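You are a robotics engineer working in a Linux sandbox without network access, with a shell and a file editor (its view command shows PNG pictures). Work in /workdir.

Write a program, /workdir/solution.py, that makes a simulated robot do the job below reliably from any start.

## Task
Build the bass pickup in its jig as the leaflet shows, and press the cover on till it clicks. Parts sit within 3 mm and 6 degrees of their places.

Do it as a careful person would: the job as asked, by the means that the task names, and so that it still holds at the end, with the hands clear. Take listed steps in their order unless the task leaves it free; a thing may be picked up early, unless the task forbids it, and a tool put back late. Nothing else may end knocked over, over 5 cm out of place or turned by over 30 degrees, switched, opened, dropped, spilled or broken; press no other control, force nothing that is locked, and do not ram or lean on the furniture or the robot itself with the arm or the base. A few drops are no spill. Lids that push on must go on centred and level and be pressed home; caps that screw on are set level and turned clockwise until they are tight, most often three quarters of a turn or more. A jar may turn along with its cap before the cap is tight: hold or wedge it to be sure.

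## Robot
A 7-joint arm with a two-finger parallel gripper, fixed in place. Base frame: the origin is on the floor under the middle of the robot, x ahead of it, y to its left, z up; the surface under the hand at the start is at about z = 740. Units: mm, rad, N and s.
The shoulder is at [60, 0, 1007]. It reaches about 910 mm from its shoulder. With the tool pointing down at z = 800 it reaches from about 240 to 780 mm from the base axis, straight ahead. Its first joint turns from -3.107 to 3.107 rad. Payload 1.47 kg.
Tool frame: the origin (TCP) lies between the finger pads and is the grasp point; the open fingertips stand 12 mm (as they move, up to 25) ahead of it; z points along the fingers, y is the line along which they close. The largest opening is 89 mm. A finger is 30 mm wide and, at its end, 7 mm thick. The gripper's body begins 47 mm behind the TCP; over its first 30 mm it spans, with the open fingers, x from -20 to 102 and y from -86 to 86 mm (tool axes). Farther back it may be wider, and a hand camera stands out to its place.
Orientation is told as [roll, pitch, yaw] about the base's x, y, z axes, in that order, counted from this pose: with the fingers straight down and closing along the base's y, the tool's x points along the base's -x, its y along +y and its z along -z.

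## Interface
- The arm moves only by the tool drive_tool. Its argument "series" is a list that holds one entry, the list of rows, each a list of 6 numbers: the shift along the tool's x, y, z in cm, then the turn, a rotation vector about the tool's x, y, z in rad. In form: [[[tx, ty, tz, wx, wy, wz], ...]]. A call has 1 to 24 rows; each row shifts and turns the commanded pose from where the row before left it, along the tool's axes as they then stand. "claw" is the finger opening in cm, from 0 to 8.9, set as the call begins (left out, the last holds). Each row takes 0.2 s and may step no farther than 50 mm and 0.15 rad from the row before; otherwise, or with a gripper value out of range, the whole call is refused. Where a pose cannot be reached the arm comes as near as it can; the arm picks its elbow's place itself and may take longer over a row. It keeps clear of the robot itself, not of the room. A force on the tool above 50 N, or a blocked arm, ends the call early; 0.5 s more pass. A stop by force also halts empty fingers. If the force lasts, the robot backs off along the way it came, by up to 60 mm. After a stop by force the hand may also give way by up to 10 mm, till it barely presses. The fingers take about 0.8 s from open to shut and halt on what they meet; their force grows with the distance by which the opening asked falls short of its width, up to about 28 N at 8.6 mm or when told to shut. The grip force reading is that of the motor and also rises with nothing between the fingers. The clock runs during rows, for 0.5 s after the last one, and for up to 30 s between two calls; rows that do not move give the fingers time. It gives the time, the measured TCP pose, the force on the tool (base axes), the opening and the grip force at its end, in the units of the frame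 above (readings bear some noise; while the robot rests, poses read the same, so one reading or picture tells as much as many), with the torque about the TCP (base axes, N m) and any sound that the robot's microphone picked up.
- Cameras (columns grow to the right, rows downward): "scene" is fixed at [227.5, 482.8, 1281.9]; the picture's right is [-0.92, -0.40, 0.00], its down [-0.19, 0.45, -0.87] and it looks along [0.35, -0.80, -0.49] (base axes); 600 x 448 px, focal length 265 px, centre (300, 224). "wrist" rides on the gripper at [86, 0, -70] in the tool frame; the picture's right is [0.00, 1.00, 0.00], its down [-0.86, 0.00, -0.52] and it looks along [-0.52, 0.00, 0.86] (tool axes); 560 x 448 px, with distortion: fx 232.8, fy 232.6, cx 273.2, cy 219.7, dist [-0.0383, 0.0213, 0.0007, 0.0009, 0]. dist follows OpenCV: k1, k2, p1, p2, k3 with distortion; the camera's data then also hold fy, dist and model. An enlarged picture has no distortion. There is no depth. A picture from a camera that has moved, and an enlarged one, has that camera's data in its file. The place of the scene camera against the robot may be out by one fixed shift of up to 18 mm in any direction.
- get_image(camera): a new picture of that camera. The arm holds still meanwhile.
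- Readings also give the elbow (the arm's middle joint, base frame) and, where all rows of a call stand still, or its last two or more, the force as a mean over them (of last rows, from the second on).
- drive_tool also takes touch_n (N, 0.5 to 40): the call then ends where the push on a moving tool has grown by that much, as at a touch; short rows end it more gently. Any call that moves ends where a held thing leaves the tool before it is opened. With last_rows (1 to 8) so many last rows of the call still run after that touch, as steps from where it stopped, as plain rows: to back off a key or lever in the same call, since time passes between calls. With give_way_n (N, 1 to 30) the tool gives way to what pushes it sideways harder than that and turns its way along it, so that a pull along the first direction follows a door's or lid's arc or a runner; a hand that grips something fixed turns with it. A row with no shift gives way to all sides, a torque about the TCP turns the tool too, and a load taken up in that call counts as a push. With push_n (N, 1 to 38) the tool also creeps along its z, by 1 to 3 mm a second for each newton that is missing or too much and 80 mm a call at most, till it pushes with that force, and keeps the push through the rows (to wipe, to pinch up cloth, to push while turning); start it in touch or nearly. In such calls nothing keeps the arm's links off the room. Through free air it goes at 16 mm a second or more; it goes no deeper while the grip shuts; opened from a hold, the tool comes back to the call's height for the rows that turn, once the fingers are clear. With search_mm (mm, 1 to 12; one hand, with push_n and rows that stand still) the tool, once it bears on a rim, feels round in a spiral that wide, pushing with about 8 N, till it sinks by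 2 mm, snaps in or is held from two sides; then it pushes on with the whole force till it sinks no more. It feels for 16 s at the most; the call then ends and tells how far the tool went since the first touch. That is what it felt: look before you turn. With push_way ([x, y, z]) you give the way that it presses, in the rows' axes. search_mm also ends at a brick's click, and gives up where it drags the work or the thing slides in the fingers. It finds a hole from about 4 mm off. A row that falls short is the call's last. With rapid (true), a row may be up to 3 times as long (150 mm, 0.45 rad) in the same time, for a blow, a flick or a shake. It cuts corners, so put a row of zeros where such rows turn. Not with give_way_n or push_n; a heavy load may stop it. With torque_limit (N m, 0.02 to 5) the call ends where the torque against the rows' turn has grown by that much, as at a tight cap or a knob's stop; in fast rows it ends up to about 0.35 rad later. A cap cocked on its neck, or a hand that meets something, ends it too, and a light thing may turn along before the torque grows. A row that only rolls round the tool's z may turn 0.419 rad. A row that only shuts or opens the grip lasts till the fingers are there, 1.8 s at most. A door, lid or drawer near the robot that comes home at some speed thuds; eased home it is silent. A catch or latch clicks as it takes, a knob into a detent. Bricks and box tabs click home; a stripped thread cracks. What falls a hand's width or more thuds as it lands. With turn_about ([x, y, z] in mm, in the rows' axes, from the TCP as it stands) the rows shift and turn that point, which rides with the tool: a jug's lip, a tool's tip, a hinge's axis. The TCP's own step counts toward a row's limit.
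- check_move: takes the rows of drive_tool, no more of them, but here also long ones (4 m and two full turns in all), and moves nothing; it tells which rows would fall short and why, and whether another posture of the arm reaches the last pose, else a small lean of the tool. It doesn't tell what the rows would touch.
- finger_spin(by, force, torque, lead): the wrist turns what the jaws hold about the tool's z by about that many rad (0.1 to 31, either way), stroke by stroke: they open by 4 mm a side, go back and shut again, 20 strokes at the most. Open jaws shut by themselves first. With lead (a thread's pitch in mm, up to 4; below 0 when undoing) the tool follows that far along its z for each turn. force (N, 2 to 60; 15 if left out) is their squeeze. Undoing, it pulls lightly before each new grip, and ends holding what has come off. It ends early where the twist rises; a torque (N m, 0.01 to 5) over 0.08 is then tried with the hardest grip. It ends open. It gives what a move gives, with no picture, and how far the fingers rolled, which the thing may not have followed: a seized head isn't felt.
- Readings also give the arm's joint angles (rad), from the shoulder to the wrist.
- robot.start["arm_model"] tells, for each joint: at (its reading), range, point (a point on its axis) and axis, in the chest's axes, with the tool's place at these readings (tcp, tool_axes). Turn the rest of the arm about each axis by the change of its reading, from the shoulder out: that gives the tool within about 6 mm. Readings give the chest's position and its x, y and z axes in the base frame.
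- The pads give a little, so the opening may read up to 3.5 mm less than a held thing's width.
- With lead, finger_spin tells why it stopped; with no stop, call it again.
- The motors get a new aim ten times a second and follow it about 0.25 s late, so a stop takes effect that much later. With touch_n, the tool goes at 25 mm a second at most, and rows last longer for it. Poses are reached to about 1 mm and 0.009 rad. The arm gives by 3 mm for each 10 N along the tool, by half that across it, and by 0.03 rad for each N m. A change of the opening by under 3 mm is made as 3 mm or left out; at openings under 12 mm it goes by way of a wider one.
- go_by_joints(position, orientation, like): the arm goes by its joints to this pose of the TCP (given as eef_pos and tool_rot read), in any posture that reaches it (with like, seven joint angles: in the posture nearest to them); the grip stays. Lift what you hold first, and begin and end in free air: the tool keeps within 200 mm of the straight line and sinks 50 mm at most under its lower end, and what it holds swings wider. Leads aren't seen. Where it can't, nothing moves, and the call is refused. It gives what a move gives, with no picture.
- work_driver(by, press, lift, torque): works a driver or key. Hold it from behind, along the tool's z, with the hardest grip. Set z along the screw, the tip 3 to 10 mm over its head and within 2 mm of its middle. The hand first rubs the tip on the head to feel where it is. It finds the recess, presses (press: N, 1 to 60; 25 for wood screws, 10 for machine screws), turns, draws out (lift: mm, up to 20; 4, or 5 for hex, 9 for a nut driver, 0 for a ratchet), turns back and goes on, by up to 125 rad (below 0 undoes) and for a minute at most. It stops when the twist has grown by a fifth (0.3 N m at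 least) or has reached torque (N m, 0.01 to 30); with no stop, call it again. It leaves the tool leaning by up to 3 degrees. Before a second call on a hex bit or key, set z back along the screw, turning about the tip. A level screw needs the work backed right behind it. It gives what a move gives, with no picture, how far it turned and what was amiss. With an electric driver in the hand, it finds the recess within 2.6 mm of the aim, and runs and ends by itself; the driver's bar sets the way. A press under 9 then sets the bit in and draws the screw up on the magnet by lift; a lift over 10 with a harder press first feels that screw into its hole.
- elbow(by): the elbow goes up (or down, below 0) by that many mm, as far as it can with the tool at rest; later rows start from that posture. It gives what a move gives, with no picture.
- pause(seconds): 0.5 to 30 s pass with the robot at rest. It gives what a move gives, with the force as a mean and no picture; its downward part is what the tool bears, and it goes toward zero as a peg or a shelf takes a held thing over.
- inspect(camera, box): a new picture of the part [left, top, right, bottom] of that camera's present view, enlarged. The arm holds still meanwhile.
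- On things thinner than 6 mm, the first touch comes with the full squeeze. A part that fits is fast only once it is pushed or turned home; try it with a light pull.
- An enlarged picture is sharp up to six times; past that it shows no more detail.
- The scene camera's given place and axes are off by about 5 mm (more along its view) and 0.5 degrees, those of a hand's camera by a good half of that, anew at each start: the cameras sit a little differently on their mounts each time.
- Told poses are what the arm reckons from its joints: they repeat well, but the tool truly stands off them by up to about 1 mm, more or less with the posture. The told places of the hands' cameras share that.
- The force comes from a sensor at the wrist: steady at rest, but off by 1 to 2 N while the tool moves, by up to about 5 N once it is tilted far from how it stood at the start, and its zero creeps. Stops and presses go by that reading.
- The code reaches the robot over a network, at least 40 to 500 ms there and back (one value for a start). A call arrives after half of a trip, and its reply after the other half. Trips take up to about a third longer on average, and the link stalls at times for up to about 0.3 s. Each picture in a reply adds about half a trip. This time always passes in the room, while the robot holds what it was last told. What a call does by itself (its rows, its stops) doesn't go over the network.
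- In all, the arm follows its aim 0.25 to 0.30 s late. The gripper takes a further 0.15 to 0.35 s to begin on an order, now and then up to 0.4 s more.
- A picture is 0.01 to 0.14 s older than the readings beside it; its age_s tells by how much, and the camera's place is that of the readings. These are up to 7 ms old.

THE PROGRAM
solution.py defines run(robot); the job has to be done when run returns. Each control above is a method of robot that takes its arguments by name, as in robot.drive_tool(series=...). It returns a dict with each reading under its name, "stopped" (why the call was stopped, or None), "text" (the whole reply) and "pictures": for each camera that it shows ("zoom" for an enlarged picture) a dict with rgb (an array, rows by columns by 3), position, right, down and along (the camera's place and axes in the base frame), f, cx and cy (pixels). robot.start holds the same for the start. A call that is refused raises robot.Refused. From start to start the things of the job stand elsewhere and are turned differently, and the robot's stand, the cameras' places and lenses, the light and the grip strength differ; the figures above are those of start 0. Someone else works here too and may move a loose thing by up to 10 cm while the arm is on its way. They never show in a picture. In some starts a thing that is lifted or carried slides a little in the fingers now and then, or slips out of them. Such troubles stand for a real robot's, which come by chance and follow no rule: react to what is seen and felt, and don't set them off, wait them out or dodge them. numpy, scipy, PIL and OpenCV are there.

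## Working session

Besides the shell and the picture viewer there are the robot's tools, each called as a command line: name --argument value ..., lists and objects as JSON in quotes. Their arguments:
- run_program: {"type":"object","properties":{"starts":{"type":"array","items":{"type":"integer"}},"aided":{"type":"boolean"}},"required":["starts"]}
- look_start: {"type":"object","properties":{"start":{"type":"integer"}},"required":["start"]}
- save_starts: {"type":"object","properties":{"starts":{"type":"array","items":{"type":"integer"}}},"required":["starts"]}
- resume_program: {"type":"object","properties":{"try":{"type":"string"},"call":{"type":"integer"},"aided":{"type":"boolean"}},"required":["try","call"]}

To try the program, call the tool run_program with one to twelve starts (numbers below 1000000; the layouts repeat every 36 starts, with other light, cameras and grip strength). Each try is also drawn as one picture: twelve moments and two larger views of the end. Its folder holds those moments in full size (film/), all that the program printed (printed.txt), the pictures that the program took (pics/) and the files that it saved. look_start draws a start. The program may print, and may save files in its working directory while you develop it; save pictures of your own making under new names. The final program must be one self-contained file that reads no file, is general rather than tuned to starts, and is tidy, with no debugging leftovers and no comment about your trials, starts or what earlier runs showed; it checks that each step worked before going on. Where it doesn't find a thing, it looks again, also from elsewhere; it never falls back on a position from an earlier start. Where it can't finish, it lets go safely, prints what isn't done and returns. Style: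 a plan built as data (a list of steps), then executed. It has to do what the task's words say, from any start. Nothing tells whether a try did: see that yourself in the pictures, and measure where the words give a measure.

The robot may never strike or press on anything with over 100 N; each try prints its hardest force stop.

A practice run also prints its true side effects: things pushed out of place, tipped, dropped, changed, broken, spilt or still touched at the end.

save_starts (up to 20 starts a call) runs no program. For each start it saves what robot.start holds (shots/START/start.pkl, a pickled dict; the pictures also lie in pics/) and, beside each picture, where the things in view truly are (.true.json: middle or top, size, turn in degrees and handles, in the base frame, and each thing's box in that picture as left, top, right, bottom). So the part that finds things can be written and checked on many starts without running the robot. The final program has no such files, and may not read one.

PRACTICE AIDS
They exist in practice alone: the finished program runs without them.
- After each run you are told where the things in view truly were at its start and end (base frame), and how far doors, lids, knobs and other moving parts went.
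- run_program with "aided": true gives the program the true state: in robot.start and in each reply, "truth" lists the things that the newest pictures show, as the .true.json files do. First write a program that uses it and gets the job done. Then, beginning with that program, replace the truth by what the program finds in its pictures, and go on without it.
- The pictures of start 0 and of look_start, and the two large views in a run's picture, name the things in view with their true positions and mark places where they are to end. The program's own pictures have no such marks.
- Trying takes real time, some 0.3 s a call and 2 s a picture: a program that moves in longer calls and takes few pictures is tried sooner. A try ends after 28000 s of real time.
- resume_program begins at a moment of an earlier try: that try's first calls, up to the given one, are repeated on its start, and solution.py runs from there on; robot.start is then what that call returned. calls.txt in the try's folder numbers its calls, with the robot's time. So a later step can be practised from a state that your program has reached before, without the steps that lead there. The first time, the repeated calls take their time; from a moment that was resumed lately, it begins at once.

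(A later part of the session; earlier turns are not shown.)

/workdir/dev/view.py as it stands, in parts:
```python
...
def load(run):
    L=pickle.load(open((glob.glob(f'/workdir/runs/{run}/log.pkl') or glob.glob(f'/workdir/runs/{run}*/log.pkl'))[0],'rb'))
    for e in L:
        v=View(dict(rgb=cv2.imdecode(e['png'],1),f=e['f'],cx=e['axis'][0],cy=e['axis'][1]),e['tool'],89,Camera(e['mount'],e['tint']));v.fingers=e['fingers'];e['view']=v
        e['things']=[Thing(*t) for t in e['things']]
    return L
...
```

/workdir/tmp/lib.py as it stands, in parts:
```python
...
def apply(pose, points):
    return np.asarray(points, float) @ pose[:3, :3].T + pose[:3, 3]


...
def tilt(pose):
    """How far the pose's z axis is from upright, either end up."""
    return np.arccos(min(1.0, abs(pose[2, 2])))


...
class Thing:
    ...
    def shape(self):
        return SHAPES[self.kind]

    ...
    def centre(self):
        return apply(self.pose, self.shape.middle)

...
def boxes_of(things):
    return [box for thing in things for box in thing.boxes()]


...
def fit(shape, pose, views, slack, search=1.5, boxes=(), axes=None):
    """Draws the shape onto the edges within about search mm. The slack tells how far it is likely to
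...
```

```bash
cd /workdir && cat src/70_work.py src/80_plan.py dev/hooks.py
```

```text
# ---------------------------------------------------------------- moving parts

class Worker:
    """Takes parts, carries them and sets them down."""

    def __init__(self, robot):
        self.hand = Hand(robot)
        self.bench = Bench(self.hand)
        self.held = self.hold = self.width = None   # the thing in the fingers, its pose in the tool frame, its width there
        self.failed = []                            # tool poses of grasps that came to nothing

    def check_grip(self):
        kind = self.held.kind
        if self.hand.opening < 2:
            self.held = None
            raise Trouble(f"the {kind} is not in the fingers")
        if abs(self.hand.opening - self.width + 0.5) > 2.5:
            raise Trouble(f"the {kind} sits wrongly in the fingers")

    def fetch(self, thing, keep=()):
        """Moves away what hinders, checks from close by where the thing is, and takes it."""
        hand, bench = self.hand, self.bench
        grasp, in_way = choose_grasp(bench, thing, keep, self.failed)
        for looks in range(6):
            hand.travel(shifted(grasp.tool, 45 * UP), claw=grasp.opening / 10, within=8)
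            self.look_at(thing)
            grasp, in_way = choose_grasp(bench, thing, keep, self.failed)
            if in_way:
                self.fetch(in_way[0], (*keep, thing))
                self.park()
            elif looks or np.linalg.norm(turn_of(inverse(hand.pose) @ grasp.tool)) < 0.4:
                self.take(thing, grasp)
                return grasp
        raise Trouble(f"the {thing.kind} is hemmed in")

    def look_at(self, thing):
        view = self.hand.look(thing.skin(), 14)
        pose, share = locate(thing, view, boxes_of(self.bench.others(thing)))
        note("look", view, [Thing(thing.kind, pose)], share, self.bench.others(thing))
        say("look", thing.kind, show(pose), round(share, 2), "moved", (pose - thing.pose)[:3, 3])
        if share < (LIKELY - 0.1 if thing.shape.round else LIKELY):
            raise Trouble(f"the {thing.kind} is not where it was")
        thing.pose = pose

    def take(self, thing, grasp):
        hand, place = self.hand, grasp.tool[:3, 3]
        self.failed.append(grasp.tool)
        hand.go(shifted(grasp.tool, 45 * UP), shifted(grasp.tool, -20 * grasp.way), claw=grasp.opening / 10)
        for _ in range(2):
            hand.touch(place + 4 * grasp.to_floor * grasp.way - hand.place)
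            say("down", f"cost {grasp.cost:.1f} lean {np.degrees(tilt(grasp.tool)):.0f} twist {twist(grasp.tool):.1f} open {grasp.opening:.0f} floor {grasp.to_floor}", hand.place - grasp.tool[:3, 3], hand.force)
            if (short := (place - hand.place) @ grasp.way) < 1.2:
                break
        if short > 2:
            raise Trouble(f"the fingers do not get down beside the {thing.kind}")
        hand.grip(0)
        self.held, self.hold, self.width = thing, squeezed(thing, hand.pose), grasp.width
        say("grip", hand.opening, hand.force)
        self.check_grip()
        hand.shift(-25 * grasp.way)
        self.check_grip()
        self.failed.pop()

    def hover(self, goal, height):
        """Carries the held thing to that height over the goal and sees how it sits in the fingers."""
        hand, thing = self.hand, self.held
        hand.travel(shifted(goal, height * UP) @ inverse(self.hold), stride=25)
        self.check_grip()
        thing.pose = hand.pose @ self.hold
        view = hand.look(thing.skin(), 12)
        slack = (3, 0.3, 0.7, 0.01, 0.03, 0.01)
        pose, share = fit(thing.shape, thing.pose, [view], slack, 1.5, axes=hand.pose)
        if share < PLAIN:
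            slid = variations(thing.pose, hand.pose @ frame((0, 0, 20)), x=span(12, 1.2), z=span(7, 1), ry=span(0.36, 0.04))
            other = best_fit(thing.shape, slid, view, slack, 1.0, view.fingers, hand.pose)
            if other[1] > share + 0.08:
                pose, share = other
        note("hover", view, [Thing(thing.kind, pose)], share)
        say("hover", thing.kind, round(share, 2), "slid", (inverse(hand.pose) @ pose - self.hold)[:3, 3], turn_of(inverse(thing.pose) @ pose) * 1000)
        if share > 0.5:
            thing.pose, self.hold = pose, inverse(hand.pose) @ pose
        return share > 0.5

    def release(self, spare):
        hand = self.hand
        self.held.pose, self.held = hand.pose @ self.hold, None
        hand.grip(hand.opening + spare)
        if tilt(hand.pose) > 0.6:
            hand.shift(-20 * hand.pose[:3, 2])
        hand.lift(45)

    def park(self):
        """Sets the held thing down on a free spot."""
        hand, bench, thing = self.hand, self.bench, self.held
        self.hover(choose_parking(bench, thing, self.hold, self.width), 30)
        goal = choose_parking(bench, thing, self.hold, self.width)
        aim = goal @ inverse(self.hold)
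        hand.travel(shifted(aim, 25 * UP))
        hand.touch(aim[:3, 3] - 5 * UP - hand.place, 2.0)
        if hand.place[2] > aim[2, 3] + 1.5:
            hand.touch(aim[:3, 3] - 5 * UP - hand.place)
        say("park", thing.kind, show(goal), hand.place - aim[:3, 3], hand.force)
        self.check_grip()
        if hand.place[2] > aim[2, 3] + 7:
            bench.clutter = np.vstack([bench.clutter, apply(goal, thing.shape.skin)])
            raise Trouble(f"something lies where the {thing.kind} was to be put down")
        self.release(10)
        thing.pose = goal

    def seat(self, goal, ledge):
        """Lowers the held part into its seat, as far as the fingertips get above the ledge (a height).
        Tells whether it was let go there."""
        hand, thing = self.hand, self.held
        handling = HANDLING[thing.kind]
        for _ in range(3):
            if not self.hover(goal, handling.hover) or not fit_for_seat(thing.kind, self.hold):
                return False
            aim = goal @ inverse(self.hold)
            hand.go(shifted(aim, handling.hover * UP))
            fall = max(0.0, ledge - lowest(finger_boxes(aim, self.width)))
            bottom = aim[:3, 3] + fall * UP
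            shallow = fall < 1.5 and thing.kind != "cover"      # a touch alone does not tell its seat from the rim
            hand.touch(bottom - 2 * UP - hand.place)
            say("touch", hand.place - aim[:3, 3], f"fall {fall:.1f}", hand.force)
            self.check_grip()
            if shallow or hand.place[2] > bottom[2] + 2:
                hand.drive([np.zeros(6)] * 2, push_n=8, search_mm=2)
                say("search", hand.place - aim[:3, 3], hand.force, str(hand.reply["stopped"])[16:70])
                self.check_grip()
            if hand.place[2] < bottom[2] + (1.2 if shallow else 2.5):
                self.release(min(8, handling.spare))
                return True
            hand.lift(aim[2, 3] + handling.hover - hand.place[2])
        raise Trouble(f"the {thing.kind} does not go into its seat")

    def recover(self):
        """Puts down what is still held and backs off."""
        hand = self.hand
        self.bench.sound = False
        if self.held:
            try:
                self.check_grip()
                self.park()
            except Trouble:
                self.lower()
        hand.lift(TRAVEL - hand.place[2])

    def lower(self):
        """Sets the held thing down right where it is."""
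        if self.held:
            self.hand.touch((BENCH - self.hand.place[2]) * UP)
            self.release(10)


# ---------------------------------------------------------------- the plan

@dataclass
class Fit:
    """A part goes into its seat."""
    name: str
    kind: str
    seat: tuple             # from the middle of the plate's underside
    ledge: float = 0.0      # where the fingertips come to rest if the part has to drop the last bit

    def goal(self, bench):
        return bench.jig.pose @ frame(JIG_FLOOR * UP + self.seat)

    def do(self, worker):
        bench = worker.bench
        if not bench.sound or not bench.loose(self.kind):
            if bench.jig and self.is_done(worker):
                return
            bench.survey(self.kind)
        if not bench.loose(self.kind):
            raise Trouble(f"no {self.kind} is to be seen")
        goal = self.goal(bench)
        thing = easiest(bench, bench.loose(self.kind), worker.failed)
        for _ in range(5):
            if not (worker.fetch(thing).direct and worker.seat(goal, goal[2, 3] - self.seat[2] + self.ledge)):
                worker.park()
            elif self.is_done(worker):
                bench.things.remove(thing)
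                return
            else:
                say("TROUBLE", self.name, "not in its seat")
        raise Trouble(f"the {self.kind} cannot be got into its seat")

    def is_done(self, worker):
        """Looks whether the part is at its seat, presses it home, and feels whether it is as low as it should be."""
        hand, bench = worker.hand, worker.bench
        goal, shape, handling = self.goal(bench), SHAPES[self.kind], HANDLING[self.kind]
        hand.travel(tool_pose(apply(goal, (0, 0, shape.size[2] + 60)), heading(goal)), claw=4.0 if shape.round else 8.0, within=8)
        view = hand.look(apply(goal, shape.skin), 14)
        guesses = variations(goal, goal, x=span(1, 1), y=span(1, 1), z=np.arange(0, 12, 1.0))
        pose, share = best_fit(shape, guesses, view, (0.5, 0.5, 3, *[0.005 if shape.round else 0.05] * 3), 0.8,
                               boxes_of(thing for thing in bench.things if thing.placed))
        note("placed", view, [Thing(self.kind, pose)], share)
        misses = apply(inverse(goal) @ pose, shape.skin) - shape.skin
        say("placed", self.kind, round(share, 2), misses.mean(0), np.abs(misses).max(0))
        if share < LIKELY - 0.1:
            return False
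        for along in handling.presses:
            higher = hand.press(apply(goal, (along, 0, shape.size[2])), heading(goal), handling.opening, 6)
            if not -2 < higher < (2.2 if self.kind == "cover" else 1.1):
                return False
        bench.things.append(Thing(self.kind, goal, placed=True))
        return True


@dataclass
class Click:
    """The cover is pressed on until it clicks."""
    name: str

    def do(self, worker):
        cover = next(thing for thing in worker.bench.things if thing.placed and thing.kind == "cover")
        for along, force in ((0, 20), (0, 32), (25, 32), (-25, 32)):
            worker.hand.press(apply(cover.pose, (along, 0, cover.shape.size[2])), heading(cover.pose), HANDLING["cover"].opening, force)
            if worker.hand.latched:
                return
        raise Trouble("the cover does not click")


def easiest(bench, things, failed):
    """The thing that takes the least to get at."""
    efforts = dict.fromkeys(things, np.inf)
    for thing in things if len(things) > 1 else ():
        with suppress(Trouble):
            grasp, in_way = choose_grasp(bench, thing, failed=failed)
            efforts[thing] = grasp.cost + 4 * len(in_way)
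        if efforts[thing] < 1:
            break
    return min(things, key=efforts.get)


PLAN = [
    Fit("plate into the jig", "plate", (0, 0, 0)),
    Fit("magnet into the plate's recess", "magnet", (0, 0, RECESS_FLOOR), PLATE_TOP),
    Fit("far coil onto its pins", "coil", (0, -ROW, COLLAR_TOP)),
    Fit("near coil onto its pins", "coil", (0, ROW, COLLAR_TOP), COIL_TOP),
    *(Fit(f"pole {number} into the {coil} coil", "pole", (x, y, PLATE_TOP), COIL_TOP)
      for coil, y in (("far", -ROW), ("near", ROW)) for number, x in enumerate(HOLES, 1)),
    Fit("cover over the coils", "cover", (0, 0, PLATE_TOP)),
    Click("press the cover till it clicks"),
]
TRIES = 6


def carry_out(step, worker):
    for _ in range(TRIES):
        try:
            step.do(worker)
            return True
        except Trouble as trouble:
            print(f"{step.name}: {trouble}")
            say("TROUBLE", step.name, trouble)
            with suppress(Trouble):
                worker.recover()
    return False


def run(robot):
    worker = Worker(robot)
    left = list(PLAN)
    while left and carry_out(left[0], worker):
        left.pop(0)
    with suppress(Trouble):
        worker.hand.lift(100)
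    print("Not done: " + "; ".join(step.name for step in left) if left else "The pickup is built.")

# ================================================================ dev hooks
import pickle, time as _time, traceback, cProfile, pstats
np.set_printoptions(precision=1, suppress=True, linewidth=200)
LOG, TEXT, SPY = [], [], []
def show(T): return f"{T[:3,3]} yaw {np.degrees(heading(T)):.1f} tilt {np.degrees(tilt(T)):.1f}"
def note(tag, view, things=(), share=None, known=()):
    if tag == 'guess': return
    LOG.append(dict(tag=tag, png=cv2.imencode('.png', view.rgb)[1], f=view.focus, axis=view.axis, tool=view.tool, mount=view.camera.mount,
                    tint=view.camera.bench_tint, fingers=view.fingers, things=[(t.kind, t.pose.copy()) for t in things], share=share,
                    known=[(t.kind, t.pose.copy(), t.placed) for t in known]))
def say(*a):
    TEXT.append(f"[{SPY[0].calls} p{len(LOG) - 1}] " + " ".join(str(x) for x in a).replace("\n", " "))
    open('log.txt', 'a').write(TEXT[-1] + "\n")
class Spy:
    def __init__(self, robot):
        self.robot, self.start, self.Refused, self.calls = robot, robot.start, robot.Refused, 0
    def __getattr__(self, name):
        def call(**kw):
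            self.calls += 1
            try: o = getattr(self.robot, name)(**kw)
            except self.Refused as e:
                self.calls -= 1; say('EVENT refused', name, str(e)[:150]); raise
            if 'joint angles' in o: open('joints.txt', 'a').write(f"{self.calls} {name} {o['eef_pos']} {o['tool_rot']} {o['joint angles']} {o['opening']} {o['wrist_force']}\n")
            if o.get('heard') or (o.get('stopped') and 'touch_n' not in kw and 'search_mm' not in kw) or 'left the tool' in str(o.get('stopped')): say('EVENT', o.get('heard'), str(o.get('stopped')).split(';')[0][:90], o['eef_pos'])
            return o
        return call
_run, _Worker, WORKER = run, Worker, []
def Worker(robot):
    WORKER.append(_Worker(robot)); return WORKER[0]
def run(robot):
    SPY.append(Spy(robot)); t0 = _time.process_time(); prof = cProfile.Profile() if abs(robot.start['eef_pos'][0] - PROFILE) < 1 else None
    try: prof.runcall(_run, SPY[0]) if prof else _run(SPY[0])
    finally:
        w = WORKER[0]; say('cpu', round(_time.process_time() - t0))
        if prof: pstats.Stats(prof, stream=open('prof.txt', 'w')).sort_stats('cumulative').print_stats('solution', 45)
        pickle.dump(LOG, open('log.pkl', 'wb'))
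        pickle.dump(dict(mount=w.hand.camera.mount, tint=w.hand.camera.bench_tint, jig=w.bench.jig and w.bench.jig.pose, truth=[]), open('more.pkl', 'wb'))
PROFILE = 452
```

```bash
cd /workdir && ls runs/018* | head -30; cat dev/lg.sh dev/digest.py dev/pick.py dev/gauge.py dev/fk.py dev/sub.py dev/build.sh; nproc
```

```text
runs/018_start48:
calls.txt
film
film.png
joints.txt
log.pkl
log.txt
more.pkl
pics
printed.txt
solution.py

runs/018_start55:
calls.txt
film
film.png
joints.txt
log.pkl
log.txt
more.pkl
pics
printed.txt
solution.py

runs/018_start57:
calls.txt
film
film.png
joints.txt
log.pkl
#!/bin/bash
# lg.sh RUN START FROM TO : log lines for calls FROM..TO
awk -v a=$3 -v b=$4 '{n=substr($1,2)+0} n>=a && n<=b && !/\] miss/' /workdir/runs/$1_start$2/log.txt | cut -c1-${5:-150}
import sys,glob,re
run=sys.argv[1]
for d in sorted(glob.glob(f'/workdir/runs/{run}_start*'),key=lambda d:int(d.split('start')[1])):
    s=int(d.split('start')[1])
    try: L=open(d+'/log.txt').read().splitlines()
    except FileNotFoundError: print(s,'no log'); continue
    P=open(d+'/printed.txt').read().strip().splitlines()
    n=lambda k:sum(f'] {k}' in l for l in L)
    print(f"== {s} (L{s%36}) {P[-1][:40] if P else ''} | surveys {n('survey')} exam {n('examine')} parks {n('park')} miss {n('miss')} {L[-1]}")
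    out=[re.sub(r'stopped in row \d+: |None ','',l)[:120] for i,l in enumerate(L) if 'TROUBLE' in l or 'INJECT' in l or 'EVENT' in l and 'snap' not in l and not ('left the tool' in l and ('push' in L[i-1] or 'press' in L[i-1]))]
    for l in out[:int(sys.argv[2]) if len(sys.argv)>2 else 8]: print('  ',l)
import sys; sys.path.insert(0,'/workdir')
from dev.tools import *
from dev.view import load
# pick.py RUN k cols start:idx,idx start:idx ... ; a trailing p = plain
run,k,cols=sys.argv[1],float(sys.argv[2]),int(sys.argv[3]); ims=[]
for a in sys.argv[4:]:
    s,idx=a.split(':'); L=load(f'{run}_start{s}')
    for i in idx.split(','):
        e=L[int(i.rstrip('p'))]; ims.append(label(overlay(e['view'],[] if i.endswith('p') else e['things'],k),f"{s}:{i} {e['tag']} {'' if e['share'] is None else round(e['share'],2)}"))
sheet(ims,cols)
import sys,glob,re,collections,numpy as np
G=collections.defaultdict(list)
for d in sorted(glob.glob(f'/workdir/runs/{sys.argv[1]}_start*')):
    kind=None; loc=collections.defaultdict(list)
    for l in open(d+'/log.txt'):
        w=l.split()
        if w[2]=='placed': kind=w[3]; G['share '+kind].append(float(w[4]))
        if w[2]=='hover': hk=w[3]; G['hover '+hk].append(float(w[4]))
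        if w[2]=='look': G['look '+w[3]].append(float(l.split('moved')[0].split()[-1]))
        if w[2]=='push': push=(float(w[3]),float(w[4]))
        if w[2]=='press' and kind: 
            k=kind+('' if push[0]==6 else ' click'); G['first '+k].append(float(w[3])); G['gauge '+k].append(float(w[4])); G['push '+k].append(push[1])
        if w[2] in('touch','search'):
            v=[float(x) for x in re.search(r'\[([^\]]*)\]',l.split(w[2],1)[1]).group(1).split()]
            if w[2]=='touch': fall=float(l.split('fall')[1].split()[0])
            G[w[2]+' '+hk+(' deep' if fall>1.5 else '')].append(v[2]-fall)
for k in sorted(G):
    v=np.array(G[k]); print(f'{k:22s} n={len(v):3d}', np.percentile(v,[0,5,25,50,75,95,100]).round(2))
import sys; sys.path.insert(0,'/workdir')
from dev.tools import *
M=pickle.load(open('/workdir/shots/0/start.pkl','rb'))['arm_model']
def fk(q):
    T=np.eye(4); P=[]
    for i in range(7):
        p=np.array(M['point'][i])+(0,0,1007); a=np.array(M['axis'][i])
        P.append(apply(T,p)); T=T@frame(p,a*(q[i]-M['at'][i]))@frame(-p)
    return np.array(P+[apply(T,np.array(M['tcp'])+(0,0,1007))])
if __name__=='__main__':
    import re
    for l in open(f'/workdir/runs/{sys.argv[1]}/joints.txt'):
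        if l.split()[0] in sys.argv[2:]:
            print(l.split()[0], fk(eval(re.findall(r'\[[^\]]*\]',l)[2]))[3:].round().tolist())
def sub(f,a,b,n=1):
    s=open(f).read(); assert a in s,(f,a); assert n==0 or s.count(a)==n,(f,a,s.count(a)); open(f,'w').write(s.replace(a,b))
#!/bin/bash
cd /workdir; cat src/*.py dev/hooks.py "$@" > solution.py; python3 -m py_compile solution.py && wc -l solution.py
2
```

```bash
cd /workdir && python dev/digest.py 018 14 | cut -c1-220
```

```text
== 48 (L12) The pickup is built. | surveys 1 exam 1 parks 1 miss 0 [370 p64] cpu 117
== 55 (L19) The pickup is built. | surveys 8 exam 10 parks 4 miss 1 [773 p227] cpu 294
   [345 p65] TROUBLE pole 4 into the near coil the fingers do not get down beside the pole
   [409 p95] TROUBLE pole 4 into the near coil no pole is to be seen
   [486 p120] TROUBLE pole 4 into the near coil not in its seat
   [488 p121] TROUBLE pole 4 into the near coil the pole is not where it was
   [551 p148] TROUBLE pole 4 into the near coil no pole is to be seen
   [599 p167] TROUBLE cover over the coils the cover is not where it was
   [638 p185] TROUBLE cover over the coils the cover is not where it was
   [702 p206] TROUBLE cover over the coils the cover does not go into its seat
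== 57 (L21) The pickup is built. | surveys 3 exam 11 parks 3 miss 0 [539 p139] cpu 244
== 61 (L25) The pickup is built. | surveys 2 exam 2 parks 3 miss 0 [437 p91] cpu 225
   [286 p53] TROUBLE pole 2 into the near coil the pole is not in the fingers
== 62 (L26) The pickup is built. | surveys 2 exam 9 parks 1 miss 1 [464 p106] cpu 130
   [95 p39] EVENT the held thing left the tool [457.2, -77.7, 839.5]
   [96 p39] TROUBLE plate into the jig the plate is not in the fingers
== 65 (L29) The pickup is built. | surveys 1 exam 4 parks 1 miss 0 [387 p75] cpu 81
== 67 (L31) The pickup is built. | surveys 3 exam 4 parks 5 miss 2 [541 p126] cpu 164
   [57 p21] EVENT the held thing left the tool [566.8, 19.5, 839.5]
   [58 p21] TROUBLE plate into the jig the plate is not in the fingers
== 71 (L35) The pickup is built. | surveys 5 exam 5 parks 4 miss 2 [661 p166] cpu 259
   [146 p32] TROUBLE far coil onto its pins the coil does not go into its seat
   [216 p54] TROUBLE far coil onto its pins the coil does not go into its seat
   [284 p76] TROUBLE far coil onto its pins the coil does not go into its seat
```

```bash
cd /workdir && dev/lg.sh 018 57 0 330 170 | grep -v "press\|push\|grip\|down" | head -70; echo; dev/lg.sh 018 61 275 330 170 | head -30
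```

```text
[45 p20] calibration [ 1.1  2.2  5.2  0.8 -1.7 -0.9  0.6 -0.9 -1.5] [0.7 0.5 0.5 0.7 0.6]
[48 p20] rise -0.041360134997830755
[55 p23] examine pole 0.62 [344.3 120.5 744.7] yaw -76.4 tilt 90.0 0.57
[62 p26] examine pole 0.71 [ 726.  -106.7  740. ] yaw -92.6 tilt 0.0 0.61
[68 p29] examine pole 0.77 [708.6 -26.6 740. ] yaw 45.3 tilt 0.0 0.52
[75 p32] examine pole 0.77 [623.5 -95.6 740. ] yaw 20.6 tilt 0.0 0.49
[87 p38] examine pole 0.48 [ 465.8 -129.5  754.8] yaw 89.3 tilt 90.0 0.15
[97 p43] examine pole 0.57 [511.  -52.  760.7] yaw -176.8 tilt 90.0 0.21
[103 p46] examine pole 0.64 [529.  131.5 757.7] yaw -1.8 tilt 9.5 0.17
[103 p46] survey jig(547,1,0) stand(507,185,0) cover(621,248,0) plate(382,-41,0) rest(482,-158,0) coil(686,-133,0) coil(588,-205,0) magnet(386,112,0) pole(446,307,0) pole
[105 p47] look plate [383.  -41.5 740. ] yaw 153.4 tilt 0.1 0.84 moved [ 0.7 -0.8  0. ]
[111 p48] hover plate 0.79 slid [ 0.1  0.2 -0.4] [-3.2  6.6  7.3]
[113 p48] touch [0.1 0.1 0.4] fall 0.2 [-0.4 -0.1 -0.2]
[114 p48] search [-0.4 -0.6  0.4] [-0.4 -1.8  6.9] 
[119 p49] placed plate 0.74 [-1.   0.5  0.9] [1.1 0.6 1.4]
[133 p50] look magnet [386.1 111.5 740. ] yaw 103.7 tilt 0.0 0.68 moved [ 0.4 -0.5 -0. ]
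[139 p51] hover magnet 0.66 slid [-0.1  0.2  0. ] [-1.1  4.7  3.8]
[141 p51] touch [ 0.2 -0.   0.1] fall 0.0 [-0.2  0.2 -0.2]
[142 p51] search [ 0.6 -0.5 -0.3] [-3.5  0.2  7.3] 
[146 p52] placed magnet 0.78 [-1.1  0.   3.9] [1.4 0.1 6.2]
[160 p53] look coil [ 685.9 -134.5  740. ] yaw 84.6 tilt 0.0 0.85 moved [-0.1 -1.1 -0. ]
[166 p54] hover coil 0.77 slid [-0.2  0.2  0.1] [ 0.7  0.  11. ]
[168 p54] touch [ 0.6 -0.6  0.2] fall 0.0 [-0.4  0.   0.3]
[169 p54] search [ 0.6 -0.6  0.1] [-3.   1.6  6.9] 
[173 p55] placed coil 0.8 [-0.9 -0.3  0.3] [1.1 0.9 0.7]
[187 p56] look coil [ 588.7 -206.3  740. ] yaw 18.7 tilt 0.0 0.8 moved [ 0.4 -0.8 -0. ]
[193 p57] hover coil 0.69 slid [-0.2  0.2  0.1] [0.1 1.7 8.1]
[195 p57] touch [-0.2  0.1  6.8] fall 6.9 [-0.6  0.3  0.2]
[199 p58] placed coil 0.88 [-0.1 -0.2  0.3] [0.2 0.4 0.7]
[213 p59] look pole [445.3 306.1 740. ] yaw -10.4 tilt 0.0 0.78 moved [-0.3 -0.7  0. ]
[219 p60] hover pole 0.66 slid [ 0.6  0.2 -0.4] [-3.8 16.5  0.1]
[221 p60] touch [0.5 0.1 6. ] fall 6.1 [-0.3 -0.2  0.1]
[225 p61] placed pole 0.81 [-0.9 -0.4  1.3] [0.9 0.4 1.3]
[233 p62] look pole [631.1 -67.8 740. ] yaw -17.4 tilt 0.0 0.79 moved [-0.5  1.8  0. ]
[240 p63] hover pole 0.64 slid [ 0.2  0.3 -0.4] [4.3 9.6 0. ]
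[242 p63] touch [ 0.4 -0.8  7.6] fall 7.5 [-0.6  0.3  0.4]
[246 p64] placed pole 0.84 [-0.9 -0.6  0.4] [0.9 0.6 0.4]
[254 p65] look pole [612.1 160.9 740. ] yaw -16.3 tilt 0.0 0.8 moved [-1.3  1.8  0. ]
[260 p66] hover pole 0.65 slid [ 0.6  0.2 -0.3] [-2.5 15.4 -0. ]
[262 p66] touch [0.3 0.3 5.5] fall 5.7 [-0.9  0.4  2. ]
[266 p67] placed pole 0.89 [-0.9 -0.6  2. ] [0.9 0.6 2. ]
[274 p68] look pole [584.4 153.8 740. ] yaw -15.4 tilt 0.0 0.8 moved [ 0.6 -0.3  0. ]
[280 p69] hover pole 0.67 slid [-0.5  0.2 -0.3] [-0.7 14.2  0. ]
[282 p69] touch [0.7 0.2 6.2] fall 6.3 [0.  0.3 0.4]
[286 p70] placed pole 0.74 [-1.  -0.3  2. ] [1.  0.3 2. ]
[294 p71] look pole [ 726.1 -106.2  740. ] yaw -102.1 tilt 0.0 0.76 moved [ 0.1  0.5 -0. ]
[300 p72] hover pole 0.65 slid [ 0.2  0.3 -0.4] [-2. 13.  0.]
[302 p72] touch [ 0.1 -1.2  5.8] fall 5.9 [-0.4  0.4 -0.1]
[306 p73] placed pole 0.82 [-1.1 -0.4  0.2] [1.1 0.4 0.2]
[314 p74] look pole [344.7 118.3 744.8] yaw -75.0 tilt 90.0 0.57 moved [ 0.4 -2.2  0. ]
[320 p75] hover pole 0.9 slid [-2.2  0.3 -0.5] [-5.9 -2.5 80.3]
[322 p75] park pole [380.  -11.3 744.8] yaw -0.0 tilt 90.0 [ 0.8 -0.2  0.5] [-0.3  0.3  0.1]
[326 p76] look pole [380.3 -10.9 744.7] yaw -0.4 tilt 90.0 0.72 moved [ 0.3  0.4 -0. ]

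[275 p51] look pole [581.3 218.5 740. ] yaw -11.7 tilt 0.0 0.85 moved [1.2 0.3 0. ]
[277 p51] down cost 0.0 lean 0 twist 1.5 open 20 floor False [0.2 0.4 0.1] [-0.1 -1.2 -0.3]
[278 p51] grip 9.6 [-0.1 -1.1 -0.2]
[281 p52] hover pole 0.71 slid [-4.3 -0.1  6.5] [  2.9 172.5  -0.4]
[283 p53] hover pole 0.75 slid [ 0.1 -0.  -0. ] [ 2.4  6.7 -0.2]
[286 p53] park pole [380. -60. 740.] yaw 79.4 tilt 0.0 [2.2 0.6 3.9] [ 0.1 -1.4  1.1]
[286 p53] TROUBLE pole 2 into the near coil the pole is not in the fingers
[289 p54] placed pole 0.33 [-1.  -0.3 -0.1] [1.  0.3 0.1]
[329 p73] examine pole 0.77 [422.8  37.  742.4] yaw 42.9 tilt 29.8 0.71
```

```bash
cd /workdir && dev/lg.sh 018 67 0 260 170 | grep -v "press\|push\|grip" | head -70
```

```text
[46 p20] calibration [-4.1 -0.1 -1.6  0.1  0.3 -1.6  0.3  3.  -1.4] [0.3 0.3 0.4 0.6 0.8]
[49 p20] rise 0.05863986500219198
[50 p20] survey jig(647,50,0) stand(607,236,0) cover(757,246,0) plate(389,-47,0) rest(582,-110,0) coil(647,-184,0) coil(842,-18,0) magnet(545,-234,0) pole(497,179,0) pole
[52 p21] look plate [388.2 -45.9 740. ] yaw 129.6 tilt 0.0 0.9 moved [-0.5  1.   0. ]
[54 p21] down cost 0.1 lean 0 twist 2.4 open 61 floor True [ 0.8  0.2 -0.8] [ 0.2 -0.2  0.2]
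[57 p21] EVENT None stopped in row 12: the held thing left the tool [566.8, 19.5, 839.5]
[58 p21] TROUBLE plate into the jig the plate is not in the fingers
[61 p22] placed plate 0.29 [-0.3  0.4  0.3] [0.3 0.4 0.5]
[101 p41] examine pole 0.81 [763.7 118.8 740. ] yaw -22.6 tilt 0.0 0.43
[116 p48] examine pole 0.43 [749.9 278.2 763.3] yaw 12.3 tilt 15.2 0.3
[125 p52] examine pole 0.56 [684.6 -25.  760.7] yaw 0.2 tilt 90.0 0.26
[131 p55] examine pole 0.47 [624.7 301.9 761.7] yaw -78.5 tilt 78.7 0.21
[131 p55] survey jig(647,50,0) stand(606,235,0) cover(755,247,0) plate(528,7,0) rest(583,-111,0) coil(647,-184,0) coil(843,-19,0) magnet(545,-234,0) pole(498,179,0) pole(
[134 p56] look plate [528.4   6.1 740. ] yaw 111.7 tilt 0.0 0.89 moved [ 0.4 -0.4  0. ]
[136 p56] down cost 0.0 lean 0 twist 1.9 open 61 floor True [ 0.1  0.4 -0.8] [-0.2  0.5  0.5]
[140 p57] hover plate 0.78 slid [ 0.1 -0.  -0.4] [-0.3  2.   0.8]
[142 p57] touch [-0.1 -0.2  0.3] fall 0.0 [-0.1  0.2  0.6]
[143 p57] search [0.2 0.1 0.3] [-0.5  0.9  7.2] 
[148 p58] placed plate 0.84 [ 0.2 -0.3  0.2] [0.3 0.7 0.3]
[162 p59] look magnet [ 545.5 -235.6  740. ] yaw 174.0 tilt 0.0 0.81 moved [ 0.5 -1.4 -0. ]
[164 p59] down cost 0.2 lean 0 twist 3.5 open 22 floor False [ 0.  -0.1  0.5] [-0.1  0.2  0.1]
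[168 p60] hover magnet 0.71 slid [-2.6  0.2  2.8] [ -0.6 -29.9   3.4]
[170 p60] touch [ 0.  -0.4 -1.1] fall 0.0 [-0.3  0.2 -0.6]
[171 p60] search [-1.9  2.9 -3.2] [ 0.6 -1.6  7.3] : it sank and bears again, or is held from two sides; 
[175 p61] placed magnet 0.93 [ 1.   0.8 -0.2] [1.  0.8 0.2]
[189 p62] look coil [ 647.9 -183.9  740. ] yaw 175.9 tilt 0.0 0.89 moved [ 0.7 -0.2  0. ]
[191 p62] down cost 0.2 lean 0 twist 3.4 open 32 floor False [-0.   0.1  0.6] [ 0.5  0.4 -0.1]
[195 p63] hover coil 0.83 slid [-0.4 -0.   0. ] [ 0.9 -2.4 15.8]
[197 p63] touch [ 0.5 -0.5 -0.1] fall 0.0 [0.6 0.5 0.2]
[198 p63] search [ 0.8 -0.7 -0.3] [-2.   1.7  6.9] 
[203 p64] placed coil 0.81 [-1.  -0.4  0.3] [1.2 1.  0.5]
[217 p65] look coil [842.4 -18.7 740. ] yaw 100.3 tilt 0.0 0.79 moved [-0.6  0.6  0. ]
[219 p65] down cost 7.2 lean 16 twist 1.8 open 28 floor True [ 0.1  0.3 -0.2] [-0.2  0.8  0.3]
[223 p66] hover coil 0.32 slid [-0.2 -0.1  0.2] [ 0.7 -1.7 -2.5]
[226 p66] park coil [460. -20. 740.] yaw 87.1 tilt 0.0 [ 1.4 -0.3  2.8] [-0.1  0.7  0.2]
[230 p67] look coil [463.1 -20.5 740. ] yaw 87.2 tilt 0.0 0.75 moved [ 3.1 -0.5  0. ]
[232 p67] down cost 0.0 lean 0 twist 1.6 open 32 floor False [ 0.1 -0.1  0.3] [ 0.   0.8 -0.5]
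[236 p68] hover coil 0.79 slid [-0.4  0.   0. ] [ 1.8 -0.8 13.7]
[238 p68] touch [-0.1  0.4  6.5] fall 6.6 [-0.7  0.   1.1]
[242 p69] placed coil 0.88 [-0.1 -0.1  0.2] [0.2 0.4 0.6]
[256 p70] look pole [497.4 180.  740. ] yaw -11.8 tilt 0.0 0.77 moved [-0.2  0.5  0. ]
[258 p70] down cost 0.0 lean 0 twist 1.5 open 20 floor False [0.4 0.4 0. ] [0.  1.1 0. ]
```

```bash
cd /workdir && cat dev/tools.py dev/view.py | head -90
```

```text
import sys,glob,pickle
sys.path.insert(0,'/workdir')
import numpy as np, cv2
np.set_printoptions(precision=2,suppress=True,linewidth=170)
_src="".join(open(f).read() for f in sorted(glob.glob("/workdir/src/*.py")))+"\nNOTES=[]\ndef say(*a): print(*a)\ndef show(T): return f'{T[:3,3]} yaw {np.degrees(heading(T)):.1f} tilt {np.degrees(tilt(T)):.1f}'\ndef note(tag,view,things=(),share=None,known=()): NOTES.append((tag,view,[Thing(t.kind,t.pose.copy()) for t in things],share))\n"
open('/workdir/tmp/lib.py','w').write(_src)
sys.path.insert(0,'/workdir/tmp')
from lib import *
def overlay(view,things,k=1.5,boxes=()):
    im=cv2.resize(view.rgb,None,fx=k,fy=k,interpolation=cv2.INTER_CUBIC)[:,:,::-1].copy()
    for t in things:
        P,u,n,sh=(a[0] for a in view.outline(t.shape,t.pose[None]))
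        sh&=~view.hidden(P,[*view.fingers,*boxes])
        for p in u[sh]: cv2.circle(im,tuple(int(x) for x in((p+.5)*k-.5)*8),7,(255,255,0),-1,cv2.LINE_AA,3)
    return im
def sheet(ims,cols=3,out='/workdir/tmp/a.png'):
    h=max(i.shape[0] for i in ims);w=max(i.shape[1] for i in ims);M=np.zeros((h*((len(ims)+cols-1)//cols),w*cols,3),np.uint8)
    for k,i in enumerate(ims): M[k//cols*h:k//cols*h+i.shape[0],k%cols*w:k%cols*w+i.shape[1]]=i
    cv2.imwrite(out,M)
def label(im,s): cv2.putText(im,s,(4,16),0,.5,(0,255,255),1,cv2.LINE_AA);return im
def show(T): return f"{T[:3,3]} yaw {np.degrees(heading(T)):.1f} tilt {np.degrees(tilt(T)):.1f}"
import sys; sys.path.insert(0,'/workdir')
from dev.tools import *
def load(run):
    L=pickle.load(open((glob.glob(f'/workdir/runs/{run}/log.pkl') or glob.glob(f'/workdir/runs/{run}*/log.pkl'))[0],'rb'))
    for e in L:
        v=View(dict(rgb=cv2.imdecode(e['png'],1),f=e['f'],cx=e['axis'][0],cy=e['axis'][1]),e['tool'],89,Camera(e['mount'],e['tint']));v.fingers=e['fingers'];e['view']=v
        e['things']=[Thing(*t) for t in e['things']]
    return L
if __name__=='__main__':
    L=load(sys.argv[1])
    if len(sys.argv)==2:
        print(' | '.join(f"{i} {e['tag']} {e['things'][0].kind if e['things'] else ''} {'' if e['share'] is None else round(e['share'],2)}" for i,e in enumerate(L)))
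    else:
        idx=[]
        for a in sys.argv[2].split(','):
            idx+=list(range(int(a.split('-')[0]),min(len(L),int(a.split('-')[-1])+1)))
        k=float(sys.argv[3]) if len(sys.argv)>3 else 1.0; plain=len(sys.argv)>4
        sheet([label(overlay(L[i]['view'],[] if plain else L[i]['things'],k),f"{i} {L[i]['tag']} {'' if L[i]['share'] is None else round(L[i]['share'],2)}") for i in idx],min(len(idx),max(1,int(3.2/k))))
```

```bash
cd /workdir && cat > dev/evalexam.py <<'EOF'
import sys; sys.path.insert(0,'/workdir')
from dev.tools import *
from dev.view import load
for d in sorted(glob.glob(f'/workdir/runs/{sys.argv[1]}_start*')):
    name=d.split('/')[-1]; L=load(name)
    for i,e in enumerate(L):
        if e['tag']=='examine' and i+2<len(L) and L[i+1]['tag']=='second look':
            views=[L[i+k]['view'] for k in range(3)]; t=L[i+1]['things'][0]
            boxes=boxes_of([Thing(k,p) for k,p,_ in e['known']])
            per=[fit(t.shape,t.pose,[v],(0.5,0.5,0.5,0.01,0.01,0.01),0.8,boxes) for v in views]
            mv=[np.linalg.norm(apply(p,t.shape.middle)-t.centre) for p,_ in per]
            print(name[4:],i,t.kind,t.centre.round(0),f"tilt {np.degrees(tilt(t.pose)):3.0f} first {e['share']:.2f} joint {L[i+1]['share']:.2f} per",np.array([s for _,s in per]),f"mean {np.mean([s for _,s in per]):.2f}", np.round(mv,1))
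EOF
python dev/evalexam.py 018
```

```text
start48 21 pole [445.  99. 752.] tilt  27 first 0.90 joint 0.83 per [0.9  0.92 0.91] mean 0.91 [0.3 0.3 0.3]
start55 21 pole [ 564. -132.  745.] tilt  90 first 0.92 joint 0.79 per [0.93 0.85 0.79] mean 0.85 [0.2 0.5 0.1]
start55 24 pole [636.  56. 751.] tilt   0 first 0.92 joint 0.69 per [0.92 0.92 0.83] mean 0.89 [0.1 0.3 0.7]
start55 83 pole [ 401. -160.  745.] tilt  90 first 0.73 joint 0.50 per [0.59 0.64 0.65] mean 0.63 [0.2 0.3 0.4]
start55 87 pole [356. -34. 773.] tilt   0 first 0.48 joint 0.20 per [0.48 0.04 0.1 ] mean 0.21 [0.2 0.2 0.1]
start55 90 pole [621. -90. 765.] tilt  90 first 0.43 joint 0.27 per [0.19 0.64 0.12] mean 0.32 [0.3 0.5 0.1]
start55 93 pole [578.  79. 768.] tilt   0 first 0.70 joint 0.25 per [0.7  0.02 0.1 ] mean 0.28 [0.1 0.2 0.1]
start55 113 pole [ 401. -160.  745.] tilt  90 first 0.70 joint 0.61 per [0.71 0.69 0.69] mean 0.70 [0.3 0.1 0.4]
start55 140 pole [357. -21. 774.] tilt  38 first 0.40 joint 0.26 per [0.3  0.14 0.41] mean 0.29 [0.3 0.4 0.1]
start55 143 pole [619. -96. 765.] tilt  90 first 0.52 joint 0.29 per [0.47 0.24 0.25] mean 0.32 [0.5 0.2 0.1]
start55 146 pole [577. 192. 764.] tilt  78 first 0.61 joint 0.26 per [0.61 0.06 0.04] mean 0.23 [0.  0.3 0.1]
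start57 21 pole [355. 123. 745.] tilt  90 first 0.62 joint 0.57 per [0.79 0.56 0.64] mean 0.66 [0.7 0.1 0.1]
start57 24 pole [ 726. -107.  751.] tilt   0 first 0.71 joint 0.61 per [0.72 0.7  0.65] mean 0.69 [0.1 0.2 0.3]
start57 27 pole [709. -27. 751.] tilt   0 first 0.77 joint 0.52 per [0.78 0.74 0.62] mean 0.71 [0.4 0.3 0.3]
start57 30 pole [623. -96. 751.] tilt   0 first 0.77 joint 0.49 per [0.79 0.76 0.63] mean 0.73 [0.4 0.4 0.2]
start57 36 pole [ 477. -129.  755.] tilt  90 first 0.48 joint 0.15 per [0.49 0.01 0.01] mean 0.17 [0.  0.1 0.1]
start57 41 pole [512. -63. 761.] tilt  90 first 0.57 joint 0.21 per [0.47 0.2  0.13] mean 0.27 [0.3 0.  0.1]
start57 44 pole [529. 130. 769.] tilt   9 first 0.64 joint 0.17 per [0.52 0.13 0.08] mean 0.24 [0.3 0.3 0. ]
start57 98 pole [623. -95. 751.] tilt   0 first 0.81 joint 0.46 per [0.81 0.81 0.6 ] mean 0.74 [0.1 0.6 0.5]
start57 101 pole [ 477. -130.  755.] tilt  90 first 0.48 joint 0.14 per [0.48 0.   0.02] mean 0.17 [0.  0.1 0.1]
start57 105 pole [536.  37. 784.] tilt  90 first 0.45 joint 0.25 per [0.42 0.11 0.33] mean 0.29 [0.3 0.1 0.2]
start57 108 pole [529. 129. 768.] tilt   0 first 0.65 joint 0.23 per [0.65 0.03 0.08] mean 0.25 [0.1 0.2 0.1]
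start61 71 pole [427.  41. 752.] tilt  30 first 0.77 joint 0.71 per [0.78 0.88 0.88] mean 0.85 [0.5 0.1 0.1]
start61 74 pole [557. 263. 751.] tilt   0 first 0.87 joint 0.68 per [0.88 0.85 0.81] mean 0.85 [0.5 0.1 0.1]
start62 21 pole [641. -67. 745.] tilt  90 first 0.77 joint 0.59 per [0.77 0.81 0.68] mean 0.75 [0.6 0.4 0.2]
start62 24 pole [429. 261. 751.] tilt   0 first 0.88 joint 0.59 per [0.89 0.84 0.81] mean 0.85 [0.3 0.2 0.4]
start62 27 pole [402.  19. 751.] tilt   0 first 0.81 joint 0.62 per [0.83 0.72 0.74] mean 0.76 [0.5 0.2 0.2]
start62 30 pole [718.  43. 751.] tilt   0 first 0.93 joint 0.77 per [0.95 0.92 0.79] mean 0.89 [0.3 0.1 0.2]
start62 33 pole [726. -41. 751.] tilt   0 first 0.91 joint 0.63 per [0.92 0.94 0.78] mean 0.88 [0.4 0.  0.5]
start62 36 pole [628.  56. 751.] tilt   0 first 0.93 joint 0.64 per [0.94 0.91 0.77] mean 0.87 [0.3 0.1 0.5]
start62 57 pole [640. -67. 745.] tilt  90 first 0.80 joint 0.59 per [0.8  0.79 0.69] mean 0.76 [0.4 0.1 0.4]
start62 60 pole [628.  56. 751.] tilt   0 first 0.91 joint 0.67 per [0.93 0.93 0.78] mean 0.88 [0.4 0.1 0.4]
start62 63 pole [660.  74. 751.] tilt   0 first 0.92 joint 0.67 per [0.92 0.92 0.77] mean 0.87 [0.4 0.2 0.1]
start65 21 pole [668. 254. 751.] tilt   0 first 0.90 joint 0.60 per [0.9  0.88 0.66] mean 0.81 [0.6 0.  0.4]
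start65 24 pole [745. 241. 751.] tilt   0 first 0.92 joint 0.69 per [0.92 0.75 0.74] mean 0.80 [0.1 0.3 0.2]
start65 27 pole [541. -24. 751.] tilt   0 first 0.88 joint 0.68 per [0.88 0.9  0.65] mean 0.81 [0.2 0.2 0.4]
start65 30 pole [689. 188. 759.] tilt   0 first 0.87 joint 0.81 per [0.87 0.88 0.76] mean 0.84 [0.1 0.2 0.1]
start67 39 pole [764. 119. 751.] tilt   0 first 0.81 joint 0.43 per [0.81 0.74 0.17] mean 0.57 [0.1 0.6 0.2]
start67 46 pole [753. 278. 774.] tilt  15 first 0.43 joint 0.30 per [0.1  0.65 0.1 ] mean 0.28 [0.2 0.  0. ]
start67 50 pole [685. -14. 761.] tilt  90 first 0.56 joint 0.26 per [0.22 0.44 0.27] mean 0.31 [0.1 0.5 0. ]
start67 53 pole [627. 291. 764.] tilt  79 first 0.47 joint 0.21 per [0.48 0.03 0.03] mean 0.18 [0.  0.1 0.1]
start71 96 pole [713. 271. 751.] tilt   0 first 0.82 joint 0.40 per [0.88 0.22 0.24] mean 0.45 [0.5 0.2 0.4]
start71 102 pole [461. -19. 758.] tilt  90 first 0.43 joint 0.22 per [0.21 0.06 0.36] mean 0.21 [0.1 0.1 0.1]
start71 106 pole [ 592. -191.  755.] tilt  90 first 0.47 joint 0.19 per [0.47 0.16 0.01] mean 0.21 [0.1 0.3 0.1]
start71 109 pole [ 716. -108.  767.] tilt  90 first 0.47 joint 0.14 per [0.35 0.13 0.04] mean 0.17 [0.2 0.1 0.1]
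start71 113 pole [633. 181. 769.] tilt  34 first 0.66 joint 0.19 per [0.22 0.42 0.03] mean 0.22 [0. 0. 0.]
```

```bash
cd /workdir && python dev/pick.py 018 0.8 3 71:96,97,98 67:39,40,41
```

```text
(no output)
```

View /workdir/tmp/a.png

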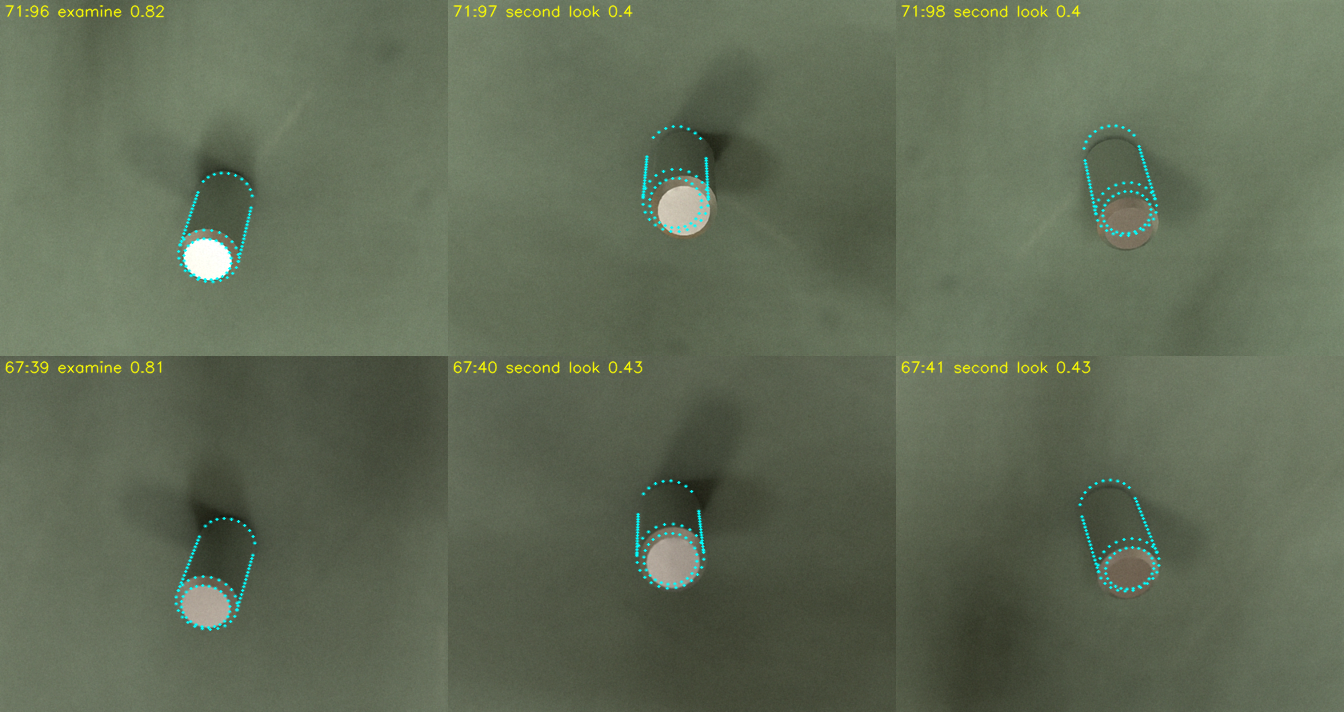

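```bash
cd /workdir && sed -i 's/(0.5,0.5,0.5,0.01,0.01,0.01),0.8/(1,1,1,0.005,0.005,0.005),1.6/' dev/evalexam.py && python dev/evalexam.py 018 | awk '{for(i=1;i<=NF;i++) if($i=="mean") print $(i+1), $1, $2}' | sort -n | tr '\n' ';'
```

```text
0.17 start57 101;0.17 start57 36;0.17 start71 109;0.21 start55 87;0.21 start67 53;0.22 start71 113;0.23 start71 102;0.25 start55 146;0.25 start57 108;0.26 start71 106;0.27 start57 44;0.28 start55 93;0.28 start57 41;0.29 start55 140;0.29 start67 46;0.30 start57 105;0.33 start55 143;0.42 start55 90;0.45 start67 50;0.51 start71 96;0.66 start57 21;0.67 start67 39;0.69 start55 83;0.69 start57 24;0.71 start57 27;0.72 start55 113;0.73 start57 30;0.74 start57 98;0.75 start62 21;0.76 start62 27;0.76 start62 57;0.81 start65 24;0.81 start65 27;0.82 start65 21;0.84 start65 30;0.85 start61 71;0.85 start61 74;0.85 start62 24;0.87 start55 21;0.87 start62 63;0.88 start62 30;0.88 start62 33;0.88 start62 36;0.88 start62 60;0.89 start55 24;0.91 start48 21;
```

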